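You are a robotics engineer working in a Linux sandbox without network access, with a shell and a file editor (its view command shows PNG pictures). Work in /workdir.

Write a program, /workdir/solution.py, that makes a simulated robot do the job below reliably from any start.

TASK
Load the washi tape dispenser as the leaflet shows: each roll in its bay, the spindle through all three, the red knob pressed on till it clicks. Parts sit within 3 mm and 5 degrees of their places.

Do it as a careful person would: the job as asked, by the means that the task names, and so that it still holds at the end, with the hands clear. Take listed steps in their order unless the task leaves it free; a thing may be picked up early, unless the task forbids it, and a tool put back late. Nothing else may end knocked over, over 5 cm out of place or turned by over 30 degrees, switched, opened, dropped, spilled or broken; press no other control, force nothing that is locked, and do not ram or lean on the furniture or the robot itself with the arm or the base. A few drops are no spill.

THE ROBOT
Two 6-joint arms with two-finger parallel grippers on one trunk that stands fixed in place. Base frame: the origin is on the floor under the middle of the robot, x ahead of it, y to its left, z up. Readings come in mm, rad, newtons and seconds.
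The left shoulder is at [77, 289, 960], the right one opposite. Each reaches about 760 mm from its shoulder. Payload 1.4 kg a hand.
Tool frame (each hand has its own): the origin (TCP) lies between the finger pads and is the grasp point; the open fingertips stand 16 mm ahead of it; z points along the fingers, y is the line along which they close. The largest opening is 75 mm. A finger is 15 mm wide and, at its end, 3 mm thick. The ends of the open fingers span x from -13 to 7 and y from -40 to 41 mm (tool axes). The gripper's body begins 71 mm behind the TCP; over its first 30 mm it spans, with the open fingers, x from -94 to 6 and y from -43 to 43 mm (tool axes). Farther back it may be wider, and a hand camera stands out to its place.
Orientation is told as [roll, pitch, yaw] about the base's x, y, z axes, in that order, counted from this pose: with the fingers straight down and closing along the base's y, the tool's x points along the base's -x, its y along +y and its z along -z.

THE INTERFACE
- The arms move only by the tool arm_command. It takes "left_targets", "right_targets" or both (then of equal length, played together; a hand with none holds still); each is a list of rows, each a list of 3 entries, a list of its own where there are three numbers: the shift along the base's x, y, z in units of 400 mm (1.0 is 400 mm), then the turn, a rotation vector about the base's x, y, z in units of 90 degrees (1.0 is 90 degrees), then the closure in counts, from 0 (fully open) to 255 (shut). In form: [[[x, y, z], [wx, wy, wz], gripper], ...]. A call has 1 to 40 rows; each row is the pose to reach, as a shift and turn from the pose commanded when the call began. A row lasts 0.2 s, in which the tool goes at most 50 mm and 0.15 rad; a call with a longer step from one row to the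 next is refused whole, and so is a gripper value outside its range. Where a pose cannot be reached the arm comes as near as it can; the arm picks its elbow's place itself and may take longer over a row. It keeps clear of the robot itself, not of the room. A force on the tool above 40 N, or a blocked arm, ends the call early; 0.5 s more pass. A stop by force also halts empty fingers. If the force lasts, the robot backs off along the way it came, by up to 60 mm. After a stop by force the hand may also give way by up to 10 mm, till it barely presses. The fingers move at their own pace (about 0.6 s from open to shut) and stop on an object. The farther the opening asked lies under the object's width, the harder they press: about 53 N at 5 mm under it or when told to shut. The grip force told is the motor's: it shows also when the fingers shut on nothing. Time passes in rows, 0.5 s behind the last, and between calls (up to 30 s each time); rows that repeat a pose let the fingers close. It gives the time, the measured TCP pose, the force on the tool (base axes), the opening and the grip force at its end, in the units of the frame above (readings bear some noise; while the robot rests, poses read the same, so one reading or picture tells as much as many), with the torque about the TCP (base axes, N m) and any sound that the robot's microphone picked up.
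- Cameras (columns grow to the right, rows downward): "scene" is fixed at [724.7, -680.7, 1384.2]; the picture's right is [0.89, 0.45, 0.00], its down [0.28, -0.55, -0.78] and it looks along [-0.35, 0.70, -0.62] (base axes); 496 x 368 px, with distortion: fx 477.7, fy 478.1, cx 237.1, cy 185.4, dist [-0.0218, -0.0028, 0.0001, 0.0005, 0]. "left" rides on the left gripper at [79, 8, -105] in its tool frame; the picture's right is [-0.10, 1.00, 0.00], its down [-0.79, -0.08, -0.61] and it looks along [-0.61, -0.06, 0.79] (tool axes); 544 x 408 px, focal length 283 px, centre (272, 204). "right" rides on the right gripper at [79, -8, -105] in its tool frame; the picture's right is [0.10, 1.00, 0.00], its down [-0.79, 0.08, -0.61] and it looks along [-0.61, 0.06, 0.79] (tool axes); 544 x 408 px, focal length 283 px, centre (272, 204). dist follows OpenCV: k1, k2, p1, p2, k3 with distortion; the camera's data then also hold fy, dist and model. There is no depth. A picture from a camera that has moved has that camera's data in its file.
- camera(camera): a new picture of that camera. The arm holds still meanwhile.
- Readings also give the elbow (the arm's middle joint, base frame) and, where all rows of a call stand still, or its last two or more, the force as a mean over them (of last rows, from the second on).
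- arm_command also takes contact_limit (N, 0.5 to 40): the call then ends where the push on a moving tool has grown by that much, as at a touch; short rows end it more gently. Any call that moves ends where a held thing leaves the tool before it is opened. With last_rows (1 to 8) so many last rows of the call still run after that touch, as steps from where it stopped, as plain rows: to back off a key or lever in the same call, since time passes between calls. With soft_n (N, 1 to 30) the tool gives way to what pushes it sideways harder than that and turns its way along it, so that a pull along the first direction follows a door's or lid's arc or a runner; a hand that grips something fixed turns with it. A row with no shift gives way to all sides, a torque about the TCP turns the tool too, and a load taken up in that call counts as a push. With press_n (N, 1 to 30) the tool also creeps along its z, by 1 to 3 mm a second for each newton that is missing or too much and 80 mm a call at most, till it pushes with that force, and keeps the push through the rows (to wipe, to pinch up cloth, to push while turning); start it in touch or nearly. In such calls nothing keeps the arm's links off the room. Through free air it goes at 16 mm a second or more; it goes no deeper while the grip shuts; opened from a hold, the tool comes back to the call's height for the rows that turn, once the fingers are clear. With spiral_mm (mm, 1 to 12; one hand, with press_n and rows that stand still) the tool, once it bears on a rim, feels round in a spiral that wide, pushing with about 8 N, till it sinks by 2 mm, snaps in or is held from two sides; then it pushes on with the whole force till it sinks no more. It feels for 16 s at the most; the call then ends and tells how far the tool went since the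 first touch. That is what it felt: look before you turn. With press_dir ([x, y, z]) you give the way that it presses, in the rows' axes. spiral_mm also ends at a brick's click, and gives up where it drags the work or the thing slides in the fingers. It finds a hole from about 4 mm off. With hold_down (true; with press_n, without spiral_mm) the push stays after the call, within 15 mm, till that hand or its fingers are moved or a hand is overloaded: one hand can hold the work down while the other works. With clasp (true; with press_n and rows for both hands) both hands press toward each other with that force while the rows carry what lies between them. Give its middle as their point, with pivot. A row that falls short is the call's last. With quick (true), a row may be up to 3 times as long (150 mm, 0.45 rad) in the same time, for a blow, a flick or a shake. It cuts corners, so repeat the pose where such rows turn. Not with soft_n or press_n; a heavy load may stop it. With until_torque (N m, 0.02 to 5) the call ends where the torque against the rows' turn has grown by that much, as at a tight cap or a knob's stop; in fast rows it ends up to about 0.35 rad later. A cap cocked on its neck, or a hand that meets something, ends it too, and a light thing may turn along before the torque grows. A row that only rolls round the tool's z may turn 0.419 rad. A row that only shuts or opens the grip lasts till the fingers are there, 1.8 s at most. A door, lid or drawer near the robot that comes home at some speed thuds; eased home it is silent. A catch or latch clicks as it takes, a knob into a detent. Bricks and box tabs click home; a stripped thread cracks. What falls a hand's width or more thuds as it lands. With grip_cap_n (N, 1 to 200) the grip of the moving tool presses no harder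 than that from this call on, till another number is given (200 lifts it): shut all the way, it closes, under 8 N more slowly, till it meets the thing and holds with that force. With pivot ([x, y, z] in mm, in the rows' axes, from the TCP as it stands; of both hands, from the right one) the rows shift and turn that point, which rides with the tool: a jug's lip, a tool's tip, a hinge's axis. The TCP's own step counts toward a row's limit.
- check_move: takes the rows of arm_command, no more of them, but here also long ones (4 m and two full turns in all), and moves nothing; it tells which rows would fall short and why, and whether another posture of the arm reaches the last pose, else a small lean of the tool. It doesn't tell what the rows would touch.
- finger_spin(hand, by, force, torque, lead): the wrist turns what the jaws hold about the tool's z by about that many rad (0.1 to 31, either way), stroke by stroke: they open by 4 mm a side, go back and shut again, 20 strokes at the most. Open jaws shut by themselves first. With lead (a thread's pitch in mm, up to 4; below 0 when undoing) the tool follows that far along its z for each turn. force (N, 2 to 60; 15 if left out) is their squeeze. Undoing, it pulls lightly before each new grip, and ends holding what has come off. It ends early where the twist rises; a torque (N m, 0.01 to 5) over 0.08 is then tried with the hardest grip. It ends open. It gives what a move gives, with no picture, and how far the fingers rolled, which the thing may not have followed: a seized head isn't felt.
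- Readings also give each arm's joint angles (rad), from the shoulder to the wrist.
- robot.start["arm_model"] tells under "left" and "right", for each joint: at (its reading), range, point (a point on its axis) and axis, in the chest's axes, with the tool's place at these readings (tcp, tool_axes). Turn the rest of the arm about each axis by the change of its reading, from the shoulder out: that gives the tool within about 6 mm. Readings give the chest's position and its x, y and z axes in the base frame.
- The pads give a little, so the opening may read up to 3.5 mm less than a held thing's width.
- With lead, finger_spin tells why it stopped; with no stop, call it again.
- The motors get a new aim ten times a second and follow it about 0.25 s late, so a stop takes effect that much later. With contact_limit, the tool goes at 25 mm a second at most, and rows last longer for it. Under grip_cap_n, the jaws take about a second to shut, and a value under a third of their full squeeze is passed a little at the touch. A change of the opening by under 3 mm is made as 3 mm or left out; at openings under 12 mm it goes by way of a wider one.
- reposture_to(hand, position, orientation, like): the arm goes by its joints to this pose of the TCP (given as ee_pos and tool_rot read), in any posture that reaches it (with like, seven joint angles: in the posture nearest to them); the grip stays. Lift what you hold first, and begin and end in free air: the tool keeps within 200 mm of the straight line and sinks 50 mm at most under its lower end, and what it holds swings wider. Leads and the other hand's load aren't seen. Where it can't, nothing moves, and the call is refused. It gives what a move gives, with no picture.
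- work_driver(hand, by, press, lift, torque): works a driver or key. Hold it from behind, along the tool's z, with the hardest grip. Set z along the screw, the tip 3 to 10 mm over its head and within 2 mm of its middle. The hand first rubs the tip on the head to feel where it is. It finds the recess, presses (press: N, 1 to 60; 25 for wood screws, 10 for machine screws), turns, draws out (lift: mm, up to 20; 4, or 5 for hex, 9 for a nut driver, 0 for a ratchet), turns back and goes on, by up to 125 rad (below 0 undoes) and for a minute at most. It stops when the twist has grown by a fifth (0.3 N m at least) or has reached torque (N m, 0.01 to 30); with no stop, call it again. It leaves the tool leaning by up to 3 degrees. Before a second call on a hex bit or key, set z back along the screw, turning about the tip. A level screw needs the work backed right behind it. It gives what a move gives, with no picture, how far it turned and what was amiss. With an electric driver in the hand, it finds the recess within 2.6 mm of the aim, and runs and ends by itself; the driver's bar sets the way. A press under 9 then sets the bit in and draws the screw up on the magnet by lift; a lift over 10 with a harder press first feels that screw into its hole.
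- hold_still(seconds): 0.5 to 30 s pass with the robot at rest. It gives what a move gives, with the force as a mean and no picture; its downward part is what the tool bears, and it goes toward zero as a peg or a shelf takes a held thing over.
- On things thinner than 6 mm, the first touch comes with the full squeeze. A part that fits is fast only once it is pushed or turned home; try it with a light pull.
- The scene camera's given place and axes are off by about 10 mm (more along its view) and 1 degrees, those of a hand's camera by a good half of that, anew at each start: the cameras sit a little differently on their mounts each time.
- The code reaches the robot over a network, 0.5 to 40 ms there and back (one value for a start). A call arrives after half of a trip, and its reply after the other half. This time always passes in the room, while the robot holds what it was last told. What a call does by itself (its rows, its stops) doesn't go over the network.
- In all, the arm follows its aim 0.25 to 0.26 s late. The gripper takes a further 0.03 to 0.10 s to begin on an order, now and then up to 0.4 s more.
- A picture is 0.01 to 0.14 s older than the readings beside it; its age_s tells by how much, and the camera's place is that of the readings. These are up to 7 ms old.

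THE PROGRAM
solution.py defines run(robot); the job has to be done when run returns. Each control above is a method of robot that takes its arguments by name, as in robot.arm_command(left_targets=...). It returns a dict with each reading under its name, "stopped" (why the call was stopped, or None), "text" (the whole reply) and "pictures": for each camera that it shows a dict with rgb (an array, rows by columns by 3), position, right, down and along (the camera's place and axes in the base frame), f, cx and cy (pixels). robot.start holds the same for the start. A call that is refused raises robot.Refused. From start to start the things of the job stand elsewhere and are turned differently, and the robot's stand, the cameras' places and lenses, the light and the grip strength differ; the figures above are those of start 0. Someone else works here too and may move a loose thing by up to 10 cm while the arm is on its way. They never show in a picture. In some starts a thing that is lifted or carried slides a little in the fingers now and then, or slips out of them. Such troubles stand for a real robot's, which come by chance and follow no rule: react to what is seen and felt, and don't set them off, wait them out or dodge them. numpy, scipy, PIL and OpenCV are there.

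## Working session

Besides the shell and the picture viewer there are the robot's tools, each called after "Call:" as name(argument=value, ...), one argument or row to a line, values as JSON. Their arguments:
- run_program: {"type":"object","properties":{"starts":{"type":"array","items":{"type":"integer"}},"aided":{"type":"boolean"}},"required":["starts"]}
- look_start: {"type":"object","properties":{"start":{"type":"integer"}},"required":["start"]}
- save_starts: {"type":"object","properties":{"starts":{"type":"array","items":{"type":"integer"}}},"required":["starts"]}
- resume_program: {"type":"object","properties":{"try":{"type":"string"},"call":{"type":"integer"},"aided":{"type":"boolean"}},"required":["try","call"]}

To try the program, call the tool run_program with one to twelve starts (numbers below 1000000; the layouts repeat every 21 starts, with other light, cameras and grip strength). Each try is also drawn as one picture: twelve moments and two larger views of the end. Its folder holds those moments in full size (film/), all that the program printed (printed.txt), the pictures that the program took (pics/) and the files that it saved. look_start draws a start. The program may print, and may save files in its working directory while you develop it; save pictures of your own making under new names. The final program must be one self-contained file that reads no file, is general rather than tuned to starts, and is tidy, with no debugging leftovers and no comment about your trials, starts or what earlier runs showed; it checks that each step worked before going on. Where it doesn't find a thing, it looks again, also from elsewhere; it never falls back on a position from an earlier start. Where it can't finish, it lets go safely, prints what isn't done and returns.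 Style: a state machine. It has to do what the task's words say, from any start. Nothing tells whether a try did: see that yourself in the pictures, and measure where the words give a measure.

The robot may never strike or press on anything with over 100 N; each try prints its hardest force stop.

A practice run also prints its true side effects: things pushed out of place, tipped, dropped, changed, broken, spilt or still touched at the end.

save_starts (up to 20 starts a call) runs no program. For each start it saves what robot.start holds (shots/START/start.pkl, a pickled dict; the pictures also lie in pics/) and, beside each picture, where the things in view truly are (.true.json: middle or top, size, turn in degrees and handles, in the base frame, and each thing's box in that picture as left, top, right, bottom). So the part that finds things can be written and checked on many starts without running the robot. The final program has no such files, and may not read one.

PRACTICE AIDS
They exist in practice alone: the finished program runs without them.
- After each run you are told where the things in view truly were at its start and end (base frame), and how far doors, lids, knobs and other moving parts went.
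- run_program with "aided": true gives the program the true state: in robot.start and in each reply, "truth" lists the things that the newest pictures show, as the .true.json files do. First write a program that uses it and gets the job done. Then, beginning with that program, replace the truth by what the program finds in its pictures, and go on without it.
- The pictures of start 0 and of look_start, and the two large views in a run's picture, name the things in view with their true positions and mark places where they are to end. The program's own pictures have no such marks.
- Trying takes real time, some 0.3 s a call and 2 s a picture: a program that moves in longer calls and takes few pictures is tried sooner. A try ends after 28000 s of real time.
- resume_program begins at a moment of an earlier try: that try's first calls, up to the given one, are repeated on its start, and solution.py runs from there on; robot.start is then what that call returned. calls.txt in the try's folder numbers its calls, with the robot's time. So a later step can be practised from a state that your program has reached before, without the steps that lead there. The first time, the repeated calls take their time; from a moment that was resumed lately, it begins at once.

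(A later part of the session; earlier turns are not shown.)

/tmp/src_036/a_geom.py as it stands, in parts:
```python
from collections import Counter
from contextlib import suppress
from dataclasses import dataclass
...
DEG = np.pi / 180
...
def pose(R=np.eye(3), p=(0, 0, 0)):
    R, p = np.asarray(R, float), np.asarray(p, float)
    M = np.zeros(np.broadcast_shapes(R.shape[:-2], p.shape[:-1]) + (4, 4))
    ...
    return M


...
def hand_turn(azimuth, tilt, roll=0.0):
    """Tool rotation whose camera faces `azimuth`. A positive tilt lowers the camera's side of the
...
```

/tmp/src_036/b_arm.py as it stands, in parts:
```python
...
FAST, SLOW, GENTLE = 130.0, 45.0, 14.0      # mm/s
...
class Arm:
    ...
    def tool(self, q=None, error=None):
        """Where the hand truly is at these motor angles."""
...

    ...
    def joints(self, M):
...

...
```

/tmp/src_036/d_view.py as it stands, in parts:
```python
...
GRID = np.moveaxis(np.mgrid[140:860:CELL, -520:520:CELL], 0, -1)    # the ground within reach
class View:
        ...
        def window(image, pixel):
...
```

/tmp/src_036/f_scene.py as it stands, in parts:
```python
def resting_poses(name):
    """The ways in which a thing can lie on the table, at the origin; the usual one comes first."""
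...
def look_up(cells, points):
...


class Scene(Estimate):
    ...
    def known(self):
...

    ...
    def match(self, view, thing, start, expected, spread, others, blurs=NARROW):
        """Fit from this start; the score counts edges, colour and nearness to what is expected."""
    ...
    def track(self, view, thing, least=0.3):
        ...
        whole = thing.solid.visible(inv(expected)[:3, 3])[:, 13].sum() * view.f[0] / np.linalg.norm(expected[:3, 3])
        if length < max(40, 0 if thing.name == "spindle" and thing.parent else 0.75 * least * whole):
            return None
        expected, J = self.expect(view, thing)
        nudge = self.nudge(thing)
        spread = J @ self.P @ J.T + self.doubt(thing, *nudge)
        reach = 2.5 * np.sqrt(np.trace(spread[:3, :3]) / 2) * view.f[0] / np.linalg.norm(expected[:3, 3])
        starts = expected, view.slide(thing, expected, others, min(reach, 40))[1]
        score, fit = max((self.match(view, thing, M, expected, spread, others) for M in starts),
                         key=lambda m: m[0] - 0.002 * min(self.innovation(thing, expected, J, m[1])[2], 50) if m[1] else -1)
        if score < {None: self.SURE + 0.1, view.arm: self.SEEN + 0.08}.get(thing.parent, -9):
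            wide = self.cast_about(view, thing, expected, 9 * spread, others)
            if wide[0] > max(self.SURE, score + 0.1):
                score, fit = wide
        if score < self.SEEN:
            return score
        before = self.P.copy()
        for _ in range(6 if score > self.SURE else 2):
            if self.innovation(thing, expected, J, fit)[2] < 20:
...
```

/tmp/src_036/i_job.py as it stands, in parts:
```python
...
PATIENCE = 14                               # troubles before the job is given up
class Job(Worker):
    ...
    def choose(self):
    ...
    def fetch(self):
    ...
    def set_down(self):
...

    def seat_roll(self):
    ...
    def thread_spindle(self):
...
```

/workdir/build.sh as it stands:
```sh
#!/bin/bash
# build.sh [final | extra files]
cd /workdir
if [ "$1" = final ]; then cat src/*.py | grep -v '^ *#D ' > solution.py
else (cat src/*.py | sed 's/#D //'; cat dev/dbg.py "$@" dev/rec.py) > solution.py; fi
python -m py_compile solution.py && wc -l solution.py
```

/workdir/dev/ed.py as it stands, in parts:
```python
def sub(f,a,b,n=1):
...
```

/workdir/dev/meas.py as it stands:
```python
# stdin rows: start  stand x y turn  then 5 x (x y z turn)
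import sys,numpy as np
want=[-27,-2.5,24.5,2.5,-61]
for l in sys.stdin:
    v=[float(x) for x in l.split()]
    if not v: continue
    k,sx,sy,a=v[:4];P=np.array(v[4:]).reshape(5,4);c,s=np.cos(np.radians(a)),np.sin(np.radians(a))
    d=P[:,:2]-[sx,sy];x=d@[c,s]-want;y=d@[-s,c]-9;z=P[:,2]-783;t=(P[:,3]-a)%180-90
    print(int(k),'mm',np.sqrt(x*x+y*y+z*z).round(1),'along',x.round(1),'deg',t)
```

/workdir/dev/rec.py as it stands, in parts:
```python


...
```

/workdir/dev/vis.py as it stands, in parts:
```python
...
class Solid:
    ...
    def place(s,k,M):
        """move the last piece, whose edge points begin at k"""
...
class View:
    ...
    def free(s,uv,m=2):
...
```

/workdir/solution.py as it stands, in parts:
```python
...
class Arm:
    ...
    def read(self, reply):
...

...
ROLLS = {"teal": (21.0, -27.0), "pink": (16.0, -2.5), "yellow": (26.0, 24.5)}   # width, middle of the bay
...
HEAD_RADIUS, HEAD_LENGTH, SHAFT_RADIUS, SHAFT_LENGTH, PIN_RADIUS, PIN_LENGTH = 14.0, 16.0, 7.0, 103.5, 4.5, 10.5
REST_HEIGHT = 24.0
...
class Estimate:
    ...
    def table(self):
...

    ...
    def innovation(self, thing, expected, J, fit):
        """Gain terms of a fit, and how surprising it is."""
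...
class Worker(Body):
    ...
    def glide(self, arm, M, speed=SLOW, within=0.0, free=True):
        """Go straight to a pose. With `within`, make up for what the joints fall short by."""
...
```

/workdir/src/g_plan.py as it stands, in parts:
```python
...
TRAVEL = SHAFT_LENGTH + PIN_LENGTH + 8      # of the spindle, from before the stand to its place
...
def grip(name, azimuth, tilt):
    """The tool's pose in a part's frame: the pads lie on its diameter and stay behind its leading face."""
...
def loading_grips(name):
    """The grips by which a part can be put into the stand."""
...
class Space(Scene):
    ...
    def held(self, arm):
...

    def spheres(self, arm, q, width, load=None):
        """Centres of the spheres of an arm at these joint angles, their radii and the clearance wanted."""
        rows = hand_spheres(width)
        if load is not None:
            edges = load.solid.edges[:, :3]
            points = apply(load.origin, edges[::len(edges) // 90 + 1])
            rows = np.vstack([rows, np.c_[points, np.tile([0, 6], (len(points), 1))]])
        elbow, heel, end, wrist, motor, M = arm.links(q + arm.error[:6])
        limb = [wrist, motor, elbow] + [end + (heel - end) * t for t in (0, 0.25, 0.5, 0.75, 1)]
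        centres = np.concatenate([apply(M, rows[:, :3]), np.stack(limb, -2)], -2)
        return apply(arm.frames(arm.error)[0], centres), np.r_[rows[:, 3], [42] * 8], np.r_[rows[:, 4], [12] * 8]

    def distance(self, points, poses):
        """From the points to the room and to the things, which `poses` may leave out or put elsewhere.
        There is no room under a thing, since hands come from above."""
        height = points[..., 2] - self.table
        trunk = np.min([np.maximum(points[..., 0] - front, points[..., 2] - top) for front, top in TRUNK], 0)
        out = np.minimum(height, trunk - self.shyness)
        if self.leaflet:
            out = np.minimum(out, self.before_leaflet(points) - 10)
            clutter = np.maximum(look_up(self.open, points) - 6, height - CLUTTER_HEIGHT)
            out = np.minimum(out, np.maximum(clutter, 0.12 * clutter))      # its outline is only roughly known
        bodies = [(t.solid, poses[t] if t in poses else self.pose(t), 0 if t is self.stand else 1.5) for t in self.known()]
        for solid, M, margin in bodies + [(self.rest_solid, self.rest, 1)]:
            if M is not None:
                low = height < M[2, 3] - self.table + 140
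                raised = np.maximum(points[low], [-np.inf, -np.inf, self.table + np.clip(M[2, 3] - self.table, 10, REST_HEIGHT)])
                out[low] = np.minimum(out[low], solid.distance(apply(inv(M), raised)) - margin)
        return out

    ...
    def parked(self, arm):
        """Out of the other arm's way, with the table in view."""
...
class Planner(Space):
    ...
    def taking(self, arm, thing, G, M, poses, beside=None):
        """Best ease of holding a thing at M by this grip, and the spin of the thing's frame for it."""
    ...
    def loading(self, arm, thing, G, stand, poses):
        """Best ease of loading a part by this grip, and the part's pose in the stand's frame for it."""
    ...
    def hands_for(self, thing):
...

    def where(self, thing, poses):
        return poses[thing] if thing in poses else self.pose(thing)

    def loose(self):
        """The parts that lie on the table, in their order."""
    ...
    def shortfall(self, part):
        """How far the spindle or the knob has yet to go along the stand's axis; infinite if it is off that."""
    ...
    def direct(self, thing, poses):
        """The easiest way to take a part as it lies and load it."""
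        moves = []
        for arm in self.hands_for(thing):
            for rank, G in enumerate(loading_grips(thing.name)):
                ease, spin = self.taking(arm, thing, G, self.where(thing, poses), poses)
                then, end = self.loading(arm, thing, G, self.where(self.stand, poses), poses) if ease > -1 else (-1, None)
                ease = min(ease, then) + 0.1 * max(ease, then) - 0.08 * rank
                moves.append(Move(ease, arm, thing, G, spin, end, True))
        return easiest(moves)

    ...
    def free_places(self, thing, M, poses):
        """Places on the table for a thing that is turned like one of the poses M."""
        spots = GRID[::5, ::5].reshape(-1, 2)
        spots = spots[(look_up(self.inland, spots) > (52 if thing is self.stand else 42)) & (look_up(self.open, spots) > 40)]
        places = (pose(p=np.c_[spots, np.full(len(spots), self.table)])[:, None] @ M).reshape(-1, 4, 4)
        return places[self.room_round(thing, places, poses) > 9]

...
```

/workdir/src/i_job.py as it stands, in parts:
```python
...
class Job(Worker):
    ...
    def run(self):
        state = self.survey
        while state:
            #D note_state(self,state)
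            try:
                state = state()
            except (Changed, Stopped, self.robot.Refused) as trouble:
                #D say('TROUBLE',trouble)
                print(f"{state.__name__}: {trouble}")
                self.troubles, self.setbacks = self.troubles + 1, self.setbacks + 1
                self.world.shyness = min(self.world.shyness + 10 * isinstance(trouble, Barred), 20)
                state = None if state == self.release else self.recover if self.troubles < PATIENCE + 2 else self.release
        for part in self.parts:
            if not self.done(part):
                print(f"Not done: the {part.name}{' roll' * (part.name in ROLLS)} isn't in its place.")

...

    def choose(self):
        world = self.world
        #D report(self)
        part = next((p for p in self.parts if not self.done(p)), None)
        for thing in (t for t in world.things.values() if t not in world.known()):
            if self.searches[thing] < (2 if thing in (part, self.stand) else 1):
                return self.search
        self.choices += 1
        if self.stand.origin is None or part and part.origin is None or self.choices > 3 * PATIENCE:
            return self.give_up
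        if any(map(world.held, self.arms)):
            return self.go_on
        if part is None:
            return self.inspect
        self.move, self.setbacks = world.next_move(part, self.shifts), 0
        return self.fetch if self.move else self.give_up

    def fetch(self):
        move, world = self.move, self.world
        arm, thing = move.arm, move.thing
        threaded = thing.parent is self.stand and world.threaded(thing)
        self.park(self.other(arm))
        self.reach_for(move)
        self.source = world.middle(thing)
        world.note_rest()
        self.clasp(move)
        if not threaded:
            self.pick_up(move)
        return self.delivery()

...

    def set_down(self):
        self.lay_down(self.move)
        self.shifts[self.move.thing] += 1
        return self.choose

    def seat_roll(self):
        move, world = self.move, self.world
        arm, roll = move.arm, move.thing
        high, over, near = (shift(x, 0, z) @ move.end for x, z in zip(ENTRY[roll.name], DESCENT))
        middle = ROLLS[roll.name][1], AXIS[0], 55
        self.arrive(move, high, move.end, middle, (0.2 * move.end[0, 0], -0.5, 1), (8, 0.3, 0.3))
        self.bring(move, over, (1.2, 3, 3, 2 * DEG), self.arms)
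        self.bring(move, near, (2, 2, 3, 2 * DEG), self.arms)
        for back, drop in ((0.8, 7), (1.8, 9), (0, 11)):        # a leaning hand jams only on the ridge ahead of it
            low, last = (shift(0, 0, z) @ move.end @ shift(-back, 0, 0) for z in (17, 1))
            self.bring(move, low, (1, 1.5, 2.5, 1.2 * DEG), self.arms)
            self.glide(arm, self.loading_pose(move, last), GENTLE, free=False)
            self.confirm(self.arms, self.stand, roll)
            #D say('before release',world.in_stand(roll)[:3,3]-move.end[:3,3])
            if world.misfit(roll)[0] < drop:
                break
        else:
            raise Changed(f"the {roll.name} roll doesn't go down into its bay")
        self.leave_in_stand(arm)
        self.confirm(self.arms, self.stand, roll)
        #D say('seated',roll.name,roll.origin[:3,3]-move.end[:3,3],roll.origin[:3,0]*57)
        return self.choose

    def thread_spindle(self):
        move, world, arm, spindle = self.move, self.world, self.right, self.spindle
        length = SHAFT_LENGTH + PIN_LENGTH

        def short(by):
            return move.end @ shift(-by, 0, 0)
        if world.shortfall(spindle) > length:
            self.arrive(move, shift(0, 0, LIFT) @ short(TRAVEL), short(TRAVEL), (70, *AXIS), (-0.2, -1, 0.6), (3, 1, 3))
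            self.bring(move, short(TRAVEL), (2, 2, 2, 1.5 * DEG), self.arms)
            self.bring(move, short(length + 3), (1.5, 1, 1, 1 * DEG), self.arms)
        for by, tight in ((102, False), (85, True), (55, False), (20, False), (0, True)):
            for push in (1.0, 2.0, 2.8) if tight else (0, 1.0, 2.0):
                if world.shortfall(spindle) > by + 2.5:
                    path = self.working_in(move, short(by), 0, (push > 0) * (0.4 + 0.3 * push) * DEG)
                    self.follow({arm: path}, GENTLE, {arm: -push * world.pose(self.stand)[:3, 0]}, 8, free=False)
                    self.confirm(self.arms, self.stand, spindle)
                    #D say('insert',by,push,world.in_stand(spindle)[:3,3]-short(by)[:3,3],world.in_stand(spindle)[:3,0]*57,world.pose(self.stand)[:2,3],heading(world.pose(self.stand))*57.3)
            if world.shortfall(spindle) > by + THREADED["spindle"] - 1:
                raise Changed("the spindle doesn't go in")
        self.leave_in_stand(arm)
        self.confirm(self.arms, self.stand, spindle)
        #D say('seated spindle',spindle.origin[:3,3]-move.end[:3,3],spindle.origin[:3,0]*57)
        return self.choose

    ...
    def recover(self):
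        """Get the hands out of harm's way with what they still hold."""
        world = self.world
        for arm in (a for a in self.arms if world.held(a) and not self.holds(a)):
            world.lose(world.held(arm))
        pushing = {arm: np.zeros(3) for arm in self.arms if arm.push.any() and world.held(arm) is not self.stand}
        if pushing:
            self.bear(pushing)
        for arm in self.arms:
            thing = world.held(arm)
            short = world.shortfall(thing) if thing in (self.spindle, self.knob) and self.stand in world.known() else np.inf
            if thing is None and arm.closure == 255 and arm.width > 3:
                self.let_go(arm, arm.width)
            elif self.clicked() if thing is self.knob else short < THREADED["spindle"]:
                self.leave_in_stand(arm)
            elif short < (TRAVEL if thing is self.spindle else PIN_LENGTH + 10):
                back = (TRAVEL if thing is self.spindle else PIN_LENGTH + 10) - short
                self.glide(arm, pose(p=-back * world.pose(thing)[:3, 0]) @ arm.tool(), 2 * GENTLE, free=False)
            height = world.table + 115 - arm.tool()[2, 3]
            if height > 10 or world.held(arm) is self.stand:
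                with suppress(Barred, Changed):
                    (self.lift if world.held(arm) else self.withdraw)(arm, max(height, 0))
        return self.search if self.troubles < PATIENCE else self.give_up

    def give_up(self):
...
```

```bash
cd /workdir; ./build.sh final; awk 'length>120{print FILENAME":"FNR": "length}' src/*.py | while read a b; do f=${a%%:*}; n=$(echo $a | cut -d: -f2); sed -n ${n}p $f | grep -v '#D ' | sed "s|^|$a $b |" ; done; python - <<'E'
import ast,re,collections
src=open('/workdir/solution.py').read();t=ast.parse(src)
names=collections.Counter(re.findall(r'[A-Za-z_]\w*',src))
for n in ast.walk(t):
    if isinstance(n,(ast.FunctionDef,ast.ClassDef)) and names[n.name]<2: print('unused def',n.name)
    if isinstance(n,ast.Name) and isinstance(n.ctx,ast.Store) and names[n.id]<2: print('unused name',n.id,n.lineno)
    if isinstance(n,ast.Attribute) and isinstance(n.ctx,ast.Store) and names[n.attr]<2: print('unused attr',n.attr,n.lineno)
    if isinstance(n,ast.FunctionDef):
        st=collections.Counter(x.id for x in ast.walk(n) if isinstance(x,ast.Name) and isinstance(x.ctx,ast.Load))
        for x in ast.walk(n):
            if isinstance(x,ast.Name) and isinstance(x.ctx,ast.Store) and not st[x.id] and x.id!='_': print('unused local',n.name,x.id,x.lineno)
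        for a in n.args.args:
            if a.arg!='self' and not st[a.arg]: print('unused arg',n.name,a.arg)
E
python -m pyflakes solution.py 2>&1 | head
```

```text
2307 solution.py
src/b_arm.py:160: 129             self.friction = np.clip(self.friction + way * miss * (0.1 if far else 0.2), 0.5 * self.FRICTION, 1.6 * self.FRICTION)
src/d_view.py:173: 123         total = sum(length[i] * window(self.cache["directions"][ways[i]], uv[i]) for i in some) / (length[some].sum() + 20)
src/f_scene.py:127: 124                          key=lambda m: m[0] - 0.002 * min(self.innovation(thing, expected, J, m[1])[2], 50) if m[1] else -1)
src/f_scene.py:234: 124                 doubt = 0.05 * (not thing.handled and abs(M[2, 3] - self.table - resting_poses(thing.name)[0][0][2, 3]) > 4)
src/g_plan.py:29: 124     ways = {"spindle": [(180, -12), (180, 0), (180, -25), (0, 42), (180, 12), (0, 52)], "knob": [(0, 58), (0, 63), (0, 42)]}
src/g_plan.py:155: 123         bodies = [(t.solid, poses[t] if t in poses else self.pose(t), 0 if t is self.stand else 1.5) for t in self.known()]
src/g_plan.py:159: 129                 raised = np.maximum(points[low], [-np.inf, -np.inf, self.table + np.clip(M[2, 3] - self.table, 10, REST_HEIGHT)])
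src/g_plan.py:215: 122         nodes = [self.parked(arm), arm.joints(pose(hand_turn(-arm.side * 25 * DEG, 10 * DEG), (360, arm.side * 90, 900)))]
src/g_plan.py:362: 122                 then, end = self.loading(arm, thing, G, self.where(self.stand, poses), poses) if ease > -1 else (-1, None)
src/g_plan.py:392: 125         spots = spots[(look_up(self.inland, spots) > (52 if thing is self.stand else 42)) & (look_up(self.open, spots) > 40)]
src/i_job.py:35: 121                 state = None if state == self.release else self.recover if self.troubles < PATIENCE + 2 else self.release
src/i_job.py:293: 124             short = world.shortfall(thing) if thing in (self.spindle, self.knob) and self.stand in world.known() else np.inf
python3.13: No module named pyflakes
```

```bash
cd /workdir/dev; sed -n 165,178p ../src/d_view.py; cat > e55.py <<'E'
from ed import sub
sub('a_geom.py','''from collections import Counter
''','''"""Loads the washi tape dispenser: teal, pink and yellow roll, then the spindle, then the red knob.

The things are found and followed by fitting models of their edges to the pictures of the two hand
cameras. One Kalman filter holds their poses together with the errors of both arms, so that every look
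also calibrates the hands. The planner picks grips and routes, and moves the stand or a part first where
the arms can't work on it as it lies. The state machine is the class Job, at the end of this file.

Lengths are in mm, angles in rad and forces in N; a pose is a 4 x 4 matrix.
"""

from collections import Counter
''')
sub('b_arm.py','''            self.friction = np.clip(self.friction + way * miss * (0.1 if far else 0.2), 0.5 * self.FRICTION, 1.6 * self.FRICTION)
''','''            friction = self.friction + way * miss * (0.1 if far else 0.2)
            self.friction = friction.clip(0.5 * self.FRICTION, 1.6 * self.FRICTION)
''')
sub('d_view.py','''        total = sum(length[i] * window(self.cache["directions"][ways[i]], uv[i]) for i in some) / (length[some].sum() + 20)
''','''        maps = self.cache["directions"]
        total = sum(length[i] * window(maps[ways[i]], uv[i]) for i in some) / (length[some].sum() + 20)
''')
sub('f_scene.py','''        score, fit = max((self.match(view, thing, M, expected, spread, others) for M in starts),
                         key=lambda m: m[0] - 0.002 * min(self.innovation(thing, expected, J, m[1])[2], 50) if m[1] else -1)
''','''
        def merit(match):
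            return match[0] - 0.002 * min(self.innovation(thing, expected, J, match[1])[2], 50) if match[1] else -1
        score, fit = max((self.match(view, thing, M, expected, spread, others) for M in starts), key=merit)
''')
sub('f_scene.py','''                doubt = 0.05 * (not thing.handled and abs(M[2, 3] - self.table - resting_poses(thing.name)[0][0][2, 3]) > 4)
''','''                usual_height = self.table + resting_poses(thing.name)[0][0][2, 3]
                doubt = 0.05 * (not thing.handled and abs(M[2, 3] - usual_height) > 4)
''')
sub('g_plan.py','''    ways = {"spindle": [(180, -12), (180, 0), (180, -25), (0, 42), (180, 12), (0, 52)], "knob": [(0, 58), (0, 63), (0, 42)]}
    return [grip(name, *way) for way in ways.get(name, [(0, 58), (0, 63), (0, 45), (0, 30)])]
''','''    ways = {"spindle": [(180, -12), (180, 0), (180, -25), (0, 42), (180, 12), (0, 52)],
            "knob": [(0, 58), (0, 63), (0, 42)],
            **dict.fromkeys(ROLLS, [(0, 58), (0, 63), (0, 45), (0, 30)])}
    return [grip(name, *way) for way in ways[name]]
''')
sub('g_plan.py','''        bodies = [(t.solid, poses[t] if t in poses else self.pose(t), 0 if t is self.stand else 1.5) for t in self.known()]
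''','''        bodies = [(t.solid, self.where(t, poses), 0 if t is self.stand else 1.5) for t in self.known()]
''')
sub('g_plan.py','''    def where(self, thing, poses):
        return poses[thing] if thing in poses else self.pose(thing)

''','')
sub('g_plan.py','''    def spheres(self, arm, q, width, load=None):''','''    def where(self, thing, poses):
        return poses[thing] if thing in poses else self.pose(thing)

    def spheres(self, arm, q, width, load=None):''')
sub('g_plan.py','''                low = height < M[2, 3] - self.table + 140
                raised = np.maximum(points[low], [-np.inf, -np.inf, self.table + np.clip(M[2, 3] - self.table, 10, REST_HEIGHT)])
''','''                level = M[2, 3] - self.table
                low = height < level + 140
                raised = np.maximum(points[low], [-np.inf, -np.inf, self.table + np.clip(level, 10, REST_HEIGHT)])
''')
sub('g_plan.py','''        nodes = [self.parked(arm), arm.joints(pose(hand_turn(-arm.side * 25 * DEG, 10 * DEG), (360, arm.side * 90, 900)))]
''','''        centre = pose(hand_turn(-arm.side * 25 * DEG, 10 * DEG), (360, arm.side * 90, 900))
        nodes = [self.parked(arm), arm.joints(centre)]
''')
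sub('g_plan.py','''        moves = []
        for arm in self.hands_for(thing):
            for rank, G in enumerate(loading_grips(thing.name)):
                ease, spin = self.taking(arm, thing, G, self.where(thing, poses), poses)
                then, end = self.loading(arm, thing, G, self.where(self.stand, poses), poses) if ease > -1 else (-1, None)
''','''        moves, stand = [], self.where(self.stand, poses)
        for arm in self.hands_for(thing):
            for rank, G in enumerate(loading_grips(thing.name)):
                ease, spin = self.taking(arm, thing, G, self.where(thing, poses), poses)
                then, end = self.loading(arm, thing, G, stand, poses) if ease > -1 else (-1, None)
''')
sub('g_plan.py','''        spots = GRID[::5, ::5].reshape(-1, 2)
        spots = spots[(look_up(self.inland, spots) > (52 if thing is self.stand else 42)) & (look_up(self.open, spots) > 40)]
''','''        free = (self.inland > (52 if thing is self.stand else 42)) & (self.open > 40)
        spots = GRID[::5, ::5][free[::5, ::5]]
''')
sub('i_job.py','''                state = None if state == self.release else self.recover if self.troubles < PATIENCE + 2 else self.release
''','''                if state == self.release:
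                    break
                state = self.recover if self.troubles < PATIENCE + 2 else self.release
''')
sub('i_job.py','''            except (Changed, Stopped, self.robot.Refused) as trouble:''','''            except (Changed, Stopped, ValueError, self.robot.Refused) as trouble:''')
sub('i_job.py','''            short = world.shortfall(thing) if thing in (self.spindle, self.knob) and self.stand in world.known() else np.inf
''','''            axial = thing in (self.spindle, self.knob) and self.stand in world.known()
            short = world.shortfall(thing) if axial else np.inf
            clear = TRAVEL if thing is self.spindle else PIN_LENGTH + 10
''')
sub('i_job.py','''            elif short < (TRAVEL if thing is self.spindle else PIN_LENGTH + 10):
                back = (TRAVEL if thing is self.spindle else PIN_LENGTH + 10) - short
                self.glide(arm, pose(p=-back * world.pose(thing)[:3, 0]) @ arm.tool(), 2 * GENTLE, free=False)
''','''            elif short < clear:
                self.glide(arm, pose(p=(short - clear) * world.pose(thing)[:3, 0]) @ arm.tool(), 2 * GENTLE, free=False)
''')
sub('i_job.py','''        return self.search if self.troubles < PATIENCE else self.give_up
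''','''        if self.troubles >= PATIENCE:
            return self.give_up
        return self.search if world.leaflet else self.survey
''')
sub('i_job.py','''    def choose(self):
        world = self.world
''','''    def choose(self):
        """Decide on the next move toward the first part that isn't in its place."""
        world = self.world
''')
sub('i_job.py','''    def fetch(self):
''','''    def fetch(self):
        """Take the thing of the chosen move, and see that it is held."""
''')
sub('i_job.py','''    def set_down(self):
''','''    def set_down(self):
        """Put the held thing at its new place on the table."""
''')
sub('i_job.py','''    def seat_roll(self):
''','''    def seat_roll(self):
        """Lower the held roll into its bay, seen by both cameras."""
''')
sub('i_job.py','''    def thread_spindle(self):
''','''    def thread_spindle(self):
        """Slide the held spindle through the uprights and the rolls, stage by stage."""
''')
E
PYTHONPATH=. python e55.py; cd ..; ./build.sh final; awk 'length>120{print FNR": "length}' solution.py; grep -n "self.leaflet\|\.leaflet" solution.py
```

```text
        if length.sum() < 20 or len(patch) < 5:
            return 0, M

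        def window(image, pixel):
            x, y = np.round(pixel).astype(int) + 60
            return image[y - reach:y + reach + 1, x - reach:x + reach + 1]
        ways = np.round(np.arctan2(normals[:, 1], normals[:, 0]) * 8 / np.pi).astype(int) % 8
        some, colour = range(0, len(uv), len(uv) // 200 + 1), np.pad(self.colour(thing.name), 60)
        total = sum(length[i] * window(self.cache["directions"][ways[i]], uv[i]) for i in some) / (length[some].sum() + 20)
        total *= 0.1 + np.mean([window(colour, p) for p in patch[::len(patch) // 60 + 1]], 0)
        best = np.array(np.unravel_index(total.argmax(), total.shape))[::-1] - reach
        a, b = (unit([*(uv.mean(0) + d - self.centre) / self.f, 1]) for d in (0, best))
        return total.max(), pose(rot(np.cross(a, b))) @ M

2336 solution.py
922:        self.leaflet = None                 # direction away from the robot, and the distance of its foot
1030:        away, foot = self.leaflet
1189:        self.leaflet = away, middle @ away + distance
1200:        before = GRID @ self.leaflet[0] < self.leaflet[1]
1372:        if self.leaflet:
2311:        return self.search if world.leaflet else self.survey
```

Call:
run_program(
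  starts=[124,125,126,127,128,129,130,131,132,133,134,135],
)

```text
start 124: the program ran to its end; ended at 450 s after 274 calls; force stops 0; side effects: none; picture: runs/037_start124/film.png
truly, at the start (base frame, mm): dispenser stand middle [572.0, 46.0, 772.0], turned -49.0 degrees; teal washi roll middle [414.0, 177.0, 750.0], turned 179.0 degrees; pink washi roll middle [337.0, 96.0, 748.0], turned -144.0 degrees; yellow washi roll middle [419.0, 47.0, 753.0], turned 70.0 degrees; spindle middle [490.0, -83.0, 764.0], turned -41.0 degrees; red end knob middle [497.0, 149.0, 749.0], turned 178.0 degrees; spindle rest middle [494.0, -87.0, 752.0], turned -41.0 degrees; dispenser leaflet middle [677.0, 159.0, 880.0], turned -46.0 degrees
truly, at the end (base frame, mm): dispenser stand middle [544.0, 21.0, 772.0], turned -50.0 degrees; teal washi roll middle [533.0, 48.0, 783.0], turned -140.0 degrees; pink washi roll middle [549.0, 28.0, 783.0], turned -140.0 degrees; yellow washi roll middle [566.0, 8.0, 783.0], turned -140.0 degrees; spindle middle [553.0, 25.0, 783.0], turned -140.0 degrees; red end knob middle [512.0, 73.0, 783.0], turned -140.0 degrees; spindle rest middle [494.0, -88.0, 752.0], turned -42.0 degrees; dispenser leaflet middle [677.0, 159.0, 880.0], turned -46.0 degrees
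fetch: the yellow isn't where it was

start 125: the program ran to its end; ended at 561 s after 338 calls; force stops 0; side effects: none; picture: runs/037_start125/film.png
truly, at the start (base frame, mm): dispenser stand middle [553.0, 0.0, 772.0], turned -43.0 degrees; teal washi roll middle [435.0, 80.0, 750.0], turned -53.0 degrees; pink washi roll middle [366.0, 159.0, 748.0], turned 11.0 degrees; yellow washi roll middle [404.0, -17.0, 753.0], turned -66.0 degrees; spindle middle [517.0, -154.0, 764.0], turned -36.0 degrees; red end knob middle [579.0, -121.0, 749.0], turned 0.0 degrees; spindle rest middle [522.0, -158.0, 752.0], turned -36.0 degrees; dispenser leaflet middle [689.0, 95.0, 880.0], turned -44.0 degrees
truly, at the end (base frame, mm): dispenser stand middle [553.0, 10.0, 772.0], turned -46.0 degrees; teal washi roll middle [540.0, 36.0, 783.0], turned 44.0 degrees; pink washi roll middle [558.0, 18.0, 783.0], turned 44.0 degrees; yellow washi roll middle [576.0, -1.0, 783.0], turned 44.0 degrees; spindle middle [561.0, 14.0, 783.0], turned -136.0 degrees; red end knob middle [517.0, 59.0, 783.0], turned -135.0 degrees; spindle rest middle [522.0, -158.0, 752.0], turned -37.0 degrees
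fetch: stopped in row 6 (right hand): the held thing left the tool; the commanded pose is now the measured one
seat_roll: stopped in row 6 (left hand): the held thing left the tool; the commanded pose is now the measured one

start 126: the program ran to its end; ended at 417 s after 266 calls; force stops 0; side effects: none; picture: runs/037_start126/film.png
truly, at the start (base frame, mm): dispenser stand middle [545.0, -85.0, 772.0], turned -52.0 degrees; teal washi roll middle [451.0, 3.0, 750.0], turned -26.0 degrees; pink washi roll middle [401.0, 122.0, 748.0], turned 96.0 degrees; yellow washi roll middle [342.0, -7.0, 753.0], turned 59.0 degrees; spindle middle [544.0, -234.0, 764.0], turned -43.0 degrees; red end knob middle [421.0, -163.0, 749.0], turned 37.0 degrees; spindle rest middle [549.0, -238.0, 752.0], turned -43.0 degrees; dispenser leaflet middle [652.0, 58.0, 880.0], turned -45.0 degrees
truly, at the end (base frame, mm): dispenser stand middle [543.0, -84.0, 772.0], turned -51.0 degrees; teal washi roll middle [533.0, -57.0, 783.0], turned 39.0 degrees; pink washi roll middle [549.0, -77.0, 783.0], turned -141.0 degrees; yellow washi roll middle [565.0, -97.0, 783.0], turned 39.0 degrees; spindle middle [552.0, -80.0, 783.0], turned -141.0 degrees; red end knob middle [512.0, -31.0, 783.0], turned 39.0 degrees; spindle rest middle [549.0, -239.0, 752.0], turned -43.0 degrees

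start 127: the program ran to its end; ended at 550 s after 333 calls; force stops 0; side effects: none; picture: runs/037_start127/film.png
truly, at the start (base frame, mm): dispenser stand middle [508.0, -29.0, 772.0], turned -38.0 degrees; teal washi roll middle [352.0, 34.0, 750.0], turned -59.0 degrees; pink washi roll middle [379.0, 129.0, 748.0], turned 174.0 degrees; yellow washi roll middle [381.0, -64.0, 753.0], turned -102.0 degrees; spindle middle [464.0, -190.0, 764.0], turned -52.0 degrees; red end knob middle [607.0, -107.0, 749.0], turned -175.0 degrees; spindle rest middle [468.0, -194.0, 752.0], turned -52.0 degrees; dispenser leaflet middle [637.0, 71.0, 880.0], turned -43.0 degrees; red-wheeled roller middle [700.0, -361.0, 767.0], turned 105.0 degrees
truly, at the end (base frame, mm): dispenser stand middle [499.0, -56.0, 772.0], turned -40.0 degrees; teal washi roll middle [484.0, -32.0, 783.0], turned 50.0 degrees; pink washi roll middle [503.0, -48.0, 783.0], turned -130.0 degrees; yellow washi roll middle [523.0, -65.0, 783.0], turned 50.0 degrees; spindle middle [507.0, -51.0, 783.0], turned -130.0 degrees; red end knob middle [459.0, -11.0, 783.0], turned 50.0 degrees; spindle rest middle [468.0, -195.0, 752.0], turned -52.0 degrees; dispenser leaflet middle [637.0, 71.0, 880.0], turned -43.0 degrees
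seat_roll: stopped in row 9 (left hand): the held thing left the tool; the commanded pose is now the measured one

start 128: the program ran to its end; ended at 440 s after 278 calls; force stops 0; side effects: none; picture: runs/037_start128/film.png
truly, at the start (base frame, mm): dispenser stand middle [510.0, 124.0, 772.0], turned -51.0 degrees; teal washi roll middle [275.0, 114.0, 750.0], turned 42.0 degrees; pink washi roll middle [432.0, 57.0, 748.0], turned 37.0 degrees; yellow washi roll middle [363.0, 145.0, 753.0], turned -105.0 degrees; spindle middle [532.0, -48.0, 764.0], turned -47.0 degrees; red end knob middle [644.0, 26.0, 749.0], turned 21.0 degrees; dispenser leaflet middle [617.0, 235.0, 880.0], turned -45.0 degrees; spindle rest middle [536.0, -52.0, 752.0], turned -47.0 degrees; red-wheeled roller middle [665.0, -184.0, 767.0], turned 105.0 degrees; roller rest middle [680.0, -154.0, 754.0], turned -45.0 degrees; plain fluted roller middle [703.0, -132.0, 767.0], turned 87.0 degrees
truly, at the end (base frame, mm): dispenser stand middle [510.0, 125.0, 772.0], turned -51.0 degrees; teal washi roll middle [499.0, 152.0, 783.0], turned 39.0 degrees; pink washi roll middle [515.0, 133.0, 783.0], turned 39.0 degrees; yellow washi roll middle [532.0, 112.0, 783.0], turned 39.0 degrees; spindle middle [518.0, 129.0, 783.0], turned -141.0 degrees; red end knob middle [478.0, 178.0, 783.0], turned 39.0 degrees; dispenser leaflet middle [617.0, 235.0, 880.0], turned -45.0 degrees; spindle rest middle [535.0, -52.0, 752.0], turned -49.0 degrees
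fetch: the teal isn't where it was expected

start 129: the program ran to its end; ended at 399 s after 248 calls; force stops 0; side effects: none; picture: runs/037_start129/film.png
truly, at the start (base frame, mm): dispenser stand middle [587.0, 23.0, 772.0], turned -61.0 degrees; teal washi roll middle [354.0, 124.0, 750.0], turned -56.0 degrees; pink washi roll middle [433.0, 219.0, 748.0], turned -170.0 degrees; yellow washi roll middle [374.0, 30.0, 753.0], turned -135.0 degrees; spindle middle [517.0, -75.0, 764.0], turned -56.0 degrees; red end knob middle [448.0, 3.0, 749.0], turned -129.0 degrees; spindle rest middle [521.0, -80.0, 752.0], turned -56.0 degrees; dispenser leaflet middle [652.0, 200.0, 880.0], turned -45.0 degrees
truly, at the end (base frame, mm): dispenser stand middle [521.0, 39.0, 772.0], turned -40.0 degrees; teal washi roll middle [506.0, 63.0, 783.0], turned 50.0 degrees; pink washi roll middle [525.0, 47.0, 783.0], turned -130.0 degrees; yellow washi roll middle [545.0, 31.0, 783.0], turned 50.0 degrees; spindle middle [529.0, 45.0, 783.0], turned -130.0 degrees; red end knob middle [480.0, 85.0, 783.0], turned 50.0 degrees; spindle rest middle [520.0, -80.0, 752.0], turned -56.0 degrees; dispenser leaflet middle [652.0, 200.0, 880.0], turned -45.0 degrees

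start 130: the program ran to its end; ended at 436 s after 275 calls; force stops 0; side effects: none; picture: runs/037_start130/film.png
truly, at the start (base frame, mm): dispenser stand middle [557.0, -25.0, 772.0], turned -58.0 degrees; teal washi roll middle [346.0, 5.0, 750.0], turned 155.0 degrees; pink washi roll middle [302.0, 69.0, 748.0], turned 50.0 degrees; yellow washi roll middle [466.0, 107.0, 753.0], turned -58.0 degrees; spindle middle [532.0, -171.0, 764.0], turned -49.0 degrees; red end knob middle [452.0, -65.0, 749.0], turned -117.0 degrees; spindle rest middle [536.0, -176.0, 752.0], turned -49.0 degrees; dispenser leaflet middle [659.0, 119.0, 880.0], turned -45.0 degrees
truly, at the end (base frame, mm): dispenser stand middle [520.0, -16.0, 772.0], turned -40.0 degrees; teal washi roll middle [504.0, 9.0, 783.0], turned -130.0 degrees; pink washi roll middle [524.0, -8.0, 783.0], turned -130.0 degrees; yellow washi roll middle [544.0, -24.0, 783.0], turned 50.0 degrees; spindle middle [528.0, -10.0, 783.0], turned -130.0 degrees; red end knob middle [479.0, 30.0, 783.0], turned 50.0 degrees; spindle rest middle [535.0, -176.0, 752.0], turned -50.0 degrees; dispenser leaflet middle [659.0, 119.0, 880.0], turned -45.0 degrees

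start 131: the program ran to its end; ended at 507 s after 304 calls; force stops 0; side effects: none; picture: runs/037_start131/film.png
truly, at the start (base frame, mm): dispenser stand middle [561.0, -11.0, 772.0], turned 140.0 degrees; teal washi roll middle [423.0, 81.0, 750.0], turned -91.0 degrees; pink washi roll middle [303.0, 52.0, 748.0], turned 150.0 degrees; yellow washi roll middle [378.0, 16.0, 753.0], turned 126.0 degrees; spindle middle [540.0, -171.0, 764.0], turned -59.0 degrees; red end knob middle [461.0, -99.0, 749.0], turned 152.0 degrees; spindle rest middle [543.0, -176.0, 752.0], turned -59.0 degrees; dispenser leaflet middle [652.0, 129.0, 880.0], turned -45.0 degrees
truly, at the end (base frame, mm): dispenser stand middle [535.0, -18.0, 772.0], turned -50.0 degrees; teal washi roll middle [524.0, 9.0, 783.0], turned 40.0 degrees; pink washi roll middle [541.0, -11.0, 783.0], turned 40.0 degrees; yellow washi roll middle [557.0, -31.0, 783.0], turned 40.0 degrees; spindle middle [544.0, -15.0, 783.0], turned -140.0 degrees; red end knob middle [503.0, 34.0, 783.0], turned -140.0 degrees; spindle rest middle [542.0, -176.0, 752.0], turned -60.0 degrees; dispenser leaflet middle [652.0, 129.0, 880.0], turned -45.0 degrees
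fetch: the stand isn't where it was expected

start 132: the program ran to its end; ended at 607 s after 383 calls; force stops 0; side effects: none; picture: runs/037_start132/film.png
truly, at the start (base frame, mm): dispenser stand middle [571.0, -173.0, 772.0], turned -19.0 degrees; teal washi roll middle [490.0, -43.0, 750.0], turned -15.0 degrees; pink washi roll middle [408.0, 6.0, 748.0], turned -126.0 degrees; yellow washi roll middle [388.0, -149.0, 753.0], turned 53.0 degrees; spindle middle [528.0, -306.0, 764.0], turned -40.0 degrees; red end knob middle [314.0, -76.0, 749.0], turned -144.0 degrees; spindle rest middle [533.0, -310.0, 752.0], turned -40.0 degrees; dispenser leaflet middle [652.0, -12.0, 880.0], turned -45.0 degrees
truly, at the end (base frame, mm): dispenser stand middle [522.0, -179.0, 772.0], turned -50.0 degrees; teal washi roll middle [512.0, -152.0, 783.0], turned 40.0 degrees; pink washi roll middle [528.0, -172.0, 783.0], turned 40.0 degrees; yellow washi roll middle [545.0, -192.0, 783.0], turned -140.0 degrees; spindle middle [531.0, -175.0, 783.0], turned -140.0 degrees; red end knob middle [490.0, -127.0, 783.0], turned 40.0 degrees; spindle rest middle [532.0, -310.0, 752.0], turned -41.0 degrees
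fetch: the stand isn't where it was expected

start 133: the program ran to its end; ended at 534 s after 324 calls; force stops 0; side effects: none; picture: runs/037_start133/film.png
truly, at the start (base frame, mm): dispenser stand middle [589.0, 91.0, 772.0], turned 146.0 degrees; teal washi roll middle [513.0, 188.0, 750.0], turned 46.0 degrees; pink washi roll middle [457.0, 263.0, 748.0], turned -12.0 degrees; yellow washi roll middle [388.0, 139.0, 753.0], turned -23.0 degrees; spindle middle [494.0, 43.0, 764.0], turned -40.0 degrees; red end knob middle [475.0, -19.0, 749.0], turned 15.0 degrees; spindle rest middle [499.0, 39.0, 752.0], turned -40.0 degrees; dispenser leaflet middle [667.0, 262.0, 880.0], turned -45.0 degrees
truly, at the end (base frame, mm): dispenser stand middle [533.0, 161.0, 772.0], turned -60.0 degrees; teal washi roll middle [527.0, 189.0, 783.0], turned 30.0 degrees; pink washi roll middle [540.0, 168.0, 783.0], turned 30.0 degrees; yellow washi roll middle [553.0, 145.0, 783.0], turned -150.0 degrees; spindle middle [542.0, 163.0, 783.0], turned -150.0 degrees; red end knob middle [511.0, 218.0, 783.0], turned 30.0 degrees; dispenser leaflet middle [667.0, 262.0, 880.0], turned -45.0 degrees; spindle rest middle [498.0, 39.0, 752.0], turned -40.0 degrees
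set_down: something is in the way

start 134: the program ran to its end; ended at 530 s after 335 calls; force stops 0; side effects: none; picture: runs/037_start134/film.png
truly, at the start (base frame, mm): dispenser stand middle [510.0, 46.0, 772.0], turned -55.0 degrees; teal washi roll middle [434.0, 163.0, 750.0], turned 47.0 degrees; pink washi roll middle [605.0, -83.0, 748.0], turned 3.0 degrees; yellow washi roll middle [317.0, 46.0, 753.0], turned 117.0 degrees; spindle middle [501.0, -140.0, 764.0], turned -54.0 degrees; red end knob middle [394.0, 26.0, 749.0], turned -73.0 degrees; spindle rest middle [505.0, -145.0, 752.0], turned -54.0 degrees; dispenser leaflet middle [652.0, 129.0, 880.0], turned -45.0 degrees
truly, at the end (base frame, mm): dispenser stand middle [460.0, 59.0, 772.0], turned -60.0 degrees; teal washi roll middle [454.0, 88.0, 783.0], turned 30.0 degrees; pink washi roll middle [467.0, 66.0, 783.0], turned 30.0 degrees; yellow washi roll middle [480.0, 43.0, 783.0], turned -150.0 degrees; spindle middle [469.0, 62.0, 783.0], turned -150.0 degrees; red end knob middle [438.0, 117.0, 783.0], turned 30.0 degrees; spindle rest middle [502.0, -146.0, 752.0], turned -56.0 degrees; dispenser leaflet middle [652.0, 129.0, 880.0], turned -45.0 degrees
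fetch: the yellow isn't where it was expected

start 135: the program ran to its end; ended at 598 s after 361 calls; force stops 0; side effects: none; picture: runs/037_start135/film.png
truly, at the start (base frame, mm): dispenser stand middle [547.0, -28.0, 772.0], turned -91.0 degrees; teal washi roll middle [436.0, -11.0, 750.0], turned 14.0 degrees; pink washi roll middle [503.0, 162.0, 748.0], turned -18.0 degrees; yellow washi roll middle [416.0, 134.0, 753.0], turned 61.0 degrees; spindle middle [487.0, -186.0, 764.0], turned -103.0 degrees; red end knob middle [504.0, 241.0, 749.0], turned -169.0 degrees; spindle rest middle [486.0, -192.0, 752.0], turned -103.0 degrees; red-wheeled roller middle [440.0, -351.0, 767.0], turned 60.0 degrees; roller rest middle [472.0, -340.0, 754.0], turned -90.0 degrees; plain fluted roller middle [504.0, -340.0, 767.0], turned 42.0 degrees; dispenser leaflet middle [708.0, -37.0, 880.0], turned -90.0 degrees; bearing block middle [417.0, -510.0, 752.0], turned -90.0 degrees
truly, at the end (base frame, mm): dispenser stand middle [524.0, 58.0, 772.0], turned -70.0 degrees; teal washi roll middle [523.0, 87.0, 783.0], turned 20.0 degrees; pink washi roll middle [532.0, 63.0, 783.0], turned -160.0 degrees; yellow washi roll middle [540.0, 39.0, 783.0], turned -160.0 degrees; spindle middle [533.0, 59.0, 783.0], turned -160.0 degrees; red end knob middle [511.0, 118.0, 783.0], turned 20.0 degrees; red-wheeled roller middle [440.0, -351.0, 767.0], turned 60.0 degrees; roller rest middle [472.0, -340.0, 754.0], turned -90.0 degrees; plain fluted roller middle [504.0, -340.0, 767.0], turned 42.0 degrees; spindle rest middle [485.0, -192.0, 752.0], turned -102.0 degrees; bearing block middle [417.0, -510.0, 752.0], turned -90.0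 degrees
fetch: the stand isn't where it was expected
engage_knob: the knob doesn't go onto the pin
```

```bash
cd /workdir/dev; export OMP_NUM_THREADS=1 OPENBLAS_NUM_THREADS=1; cp ../solution.py /tmp/final_037.py; rm -rf /tmp/src_037; cp -r ../src /tmp/src_037; python meas.py <<'E'
124 544 21 -50 533 48 783 -140 549 28 783 -140 566 8 783 -140 553 25 783 -140 512 73 783 -140
125 553 10 -46 540 36 783 44 558 18 783 44 576 -1 783 44 561 14 783 -136 517 59 783 -135
126 543 -84 -51 533 -57 783 39 549 -77 783 -141 565 -97 783 39 552 -80 783 -141 512 -31 783 39
127 499 -56 -40 484 -32 783 50 503 -48 783 -130 523 -65 783 50 507 -51 783 -130 459 -11 783 50
128 510 125 -51 499 152 783 39 515 133 783 39 532 112 783 39 518 129 783 -141 478 178 783 39
129 521 39 -40 506 63 783 50 525 47 783 -130 545 31 783 50 529 45 783 -130 480 85 783 50
130 520 -16 -40 504 9 783 -130 524 -8 783 -130 544 -24 783 50 528 -10 783 -130 479 30 783 50
131 535 -18 -50 524 9 783 40 541 -11 783 40 557 -31 783 40 544 -15 783 -140 503 34 783 -140
132 522 -179 -50 512 -152 783 40 528 -172 783 40 545 -192 783 -140 531 -175 783 -140 490 -127 783 40
133 533 161 -60 527 189 783 30 540 168 783 30 553 145 783 -150 542 163 783 -150 511 218 783 30
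134 460 59 -60 454 88 783 30 467 66 783 30 480 43 783 -150 469 62 783 -150 438 117 783 30
135 524 58 -70 523 87 783 20 532 63 783 -160 540 39 783 -160 533 59 783 -160 511 118 783 20
E
ls ../runs/037_start135; grep -c -i "snap" ../runs/037*/calls.txt | tr '\n' ' '; head -5 ../runs/037_start135/calls.txt; cat ../runs/037_start125/printed.txt
```

```text
124 mm [0.8 0.8 0.6 0.5 0.6] along [-0.8  0.4 -0.4  0.2  0.6] deg [0. 0. 0. 0. 0.]
125 mm [0.8 0.3 0.6 0.5 1.1] along [-0.7  0.2 -0.6  0.2  0.7] deg [0. 0. 0. 0. 1.]
126 mm [0.4 0.8 0.6 0.5 0.4] along [-0.3  0.8 -0.6  0.1  0.3] deg [0. 0. 0. 0. 0.]
127 mm [0.3 0.5 0.6 0.4 1.5] along [ 0.1  0.4 -0.3  0.4  1.4] deg [0. 0. 0. 0. 0.]
128 mm [1.1 0.6 0.6 0.6 0.6] along [-0.9 -0.6 -0.6 -0.6 -0.3] deg [0. 0. 0. 0. 0.]
129 mm [0.3 0.5 1.  0.8 0.1] along [ 0.1  0.4 -1.  -0.2  0. ] deg [0. 0. 0. 0. 0.]
130 mm [1.3 0.5 1.  0.8 0.1] along [-1.3  0.4 -1.  -0.2  0. ] deg [0. 0. 0. 0. 0.]
131 mm [0.8 1.  0.6 1.  0.6] along [-0.8  1.  -0.4  1.   0.6] deg [0. 0. 0. 0. 0.]
132 mm [0.7 1.  0.4 0.5 0.6] along [-0.1  1.   0.2  0.2  0.6] deg [0. 0. 0. 0. 0.]
133 mm [0.3 0.6 0.7 0.3 0.8] along [-0.2 -0.1 -0.6  0.3  0.6] deg [0. 0. 0. 0. 0.]
134 mm [1.2 0.6 0.7 0.7 1. ] along [-1.1 -0.1 -0.6 -0.6 -0.2] deg [0. 0. 0. 0. 0.]
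135 mm [0.6 0.6 1.3 0.4 0.7] along [-0.6  0.5 -1.2 -0.4  0.2] deg [0. 0. 0. 0. 0.]
calls.txt
film
film.png
pics
printed.txt
solution.py
../runs/037_start124/calls.txt:0 ../runs/037_start125/calls.txt:0 ../runs/037_start126/calls.txt:0 ../runs/037_start127/calls.txt:0 ../runs/037_start128/calls.txt:0 ../runs/037_start129/calls.txt:0 ../runs/037_start130/calls.txt:0 ../runs/037_start131/calls.txt:0 ../runs/037_start132/calls.txt:0 ../runs/037_start133/calls.txt:0 ../runs/037_start134/calls.txt:0 ../runs/037_start135/calls.txt:0 1 3.9 s arm_command
2 3.9 s camera
3 4.0 s camera
4 5.9 s arm_command
5 5.9 s camera
fetch: stopped in row 6 (right hand): the held thing left the tool; the commanded pose is now the measured one
seat_roll: stopped in row 6 (left hand): the held thing left the tool; the commanded pose is now the measured one
```

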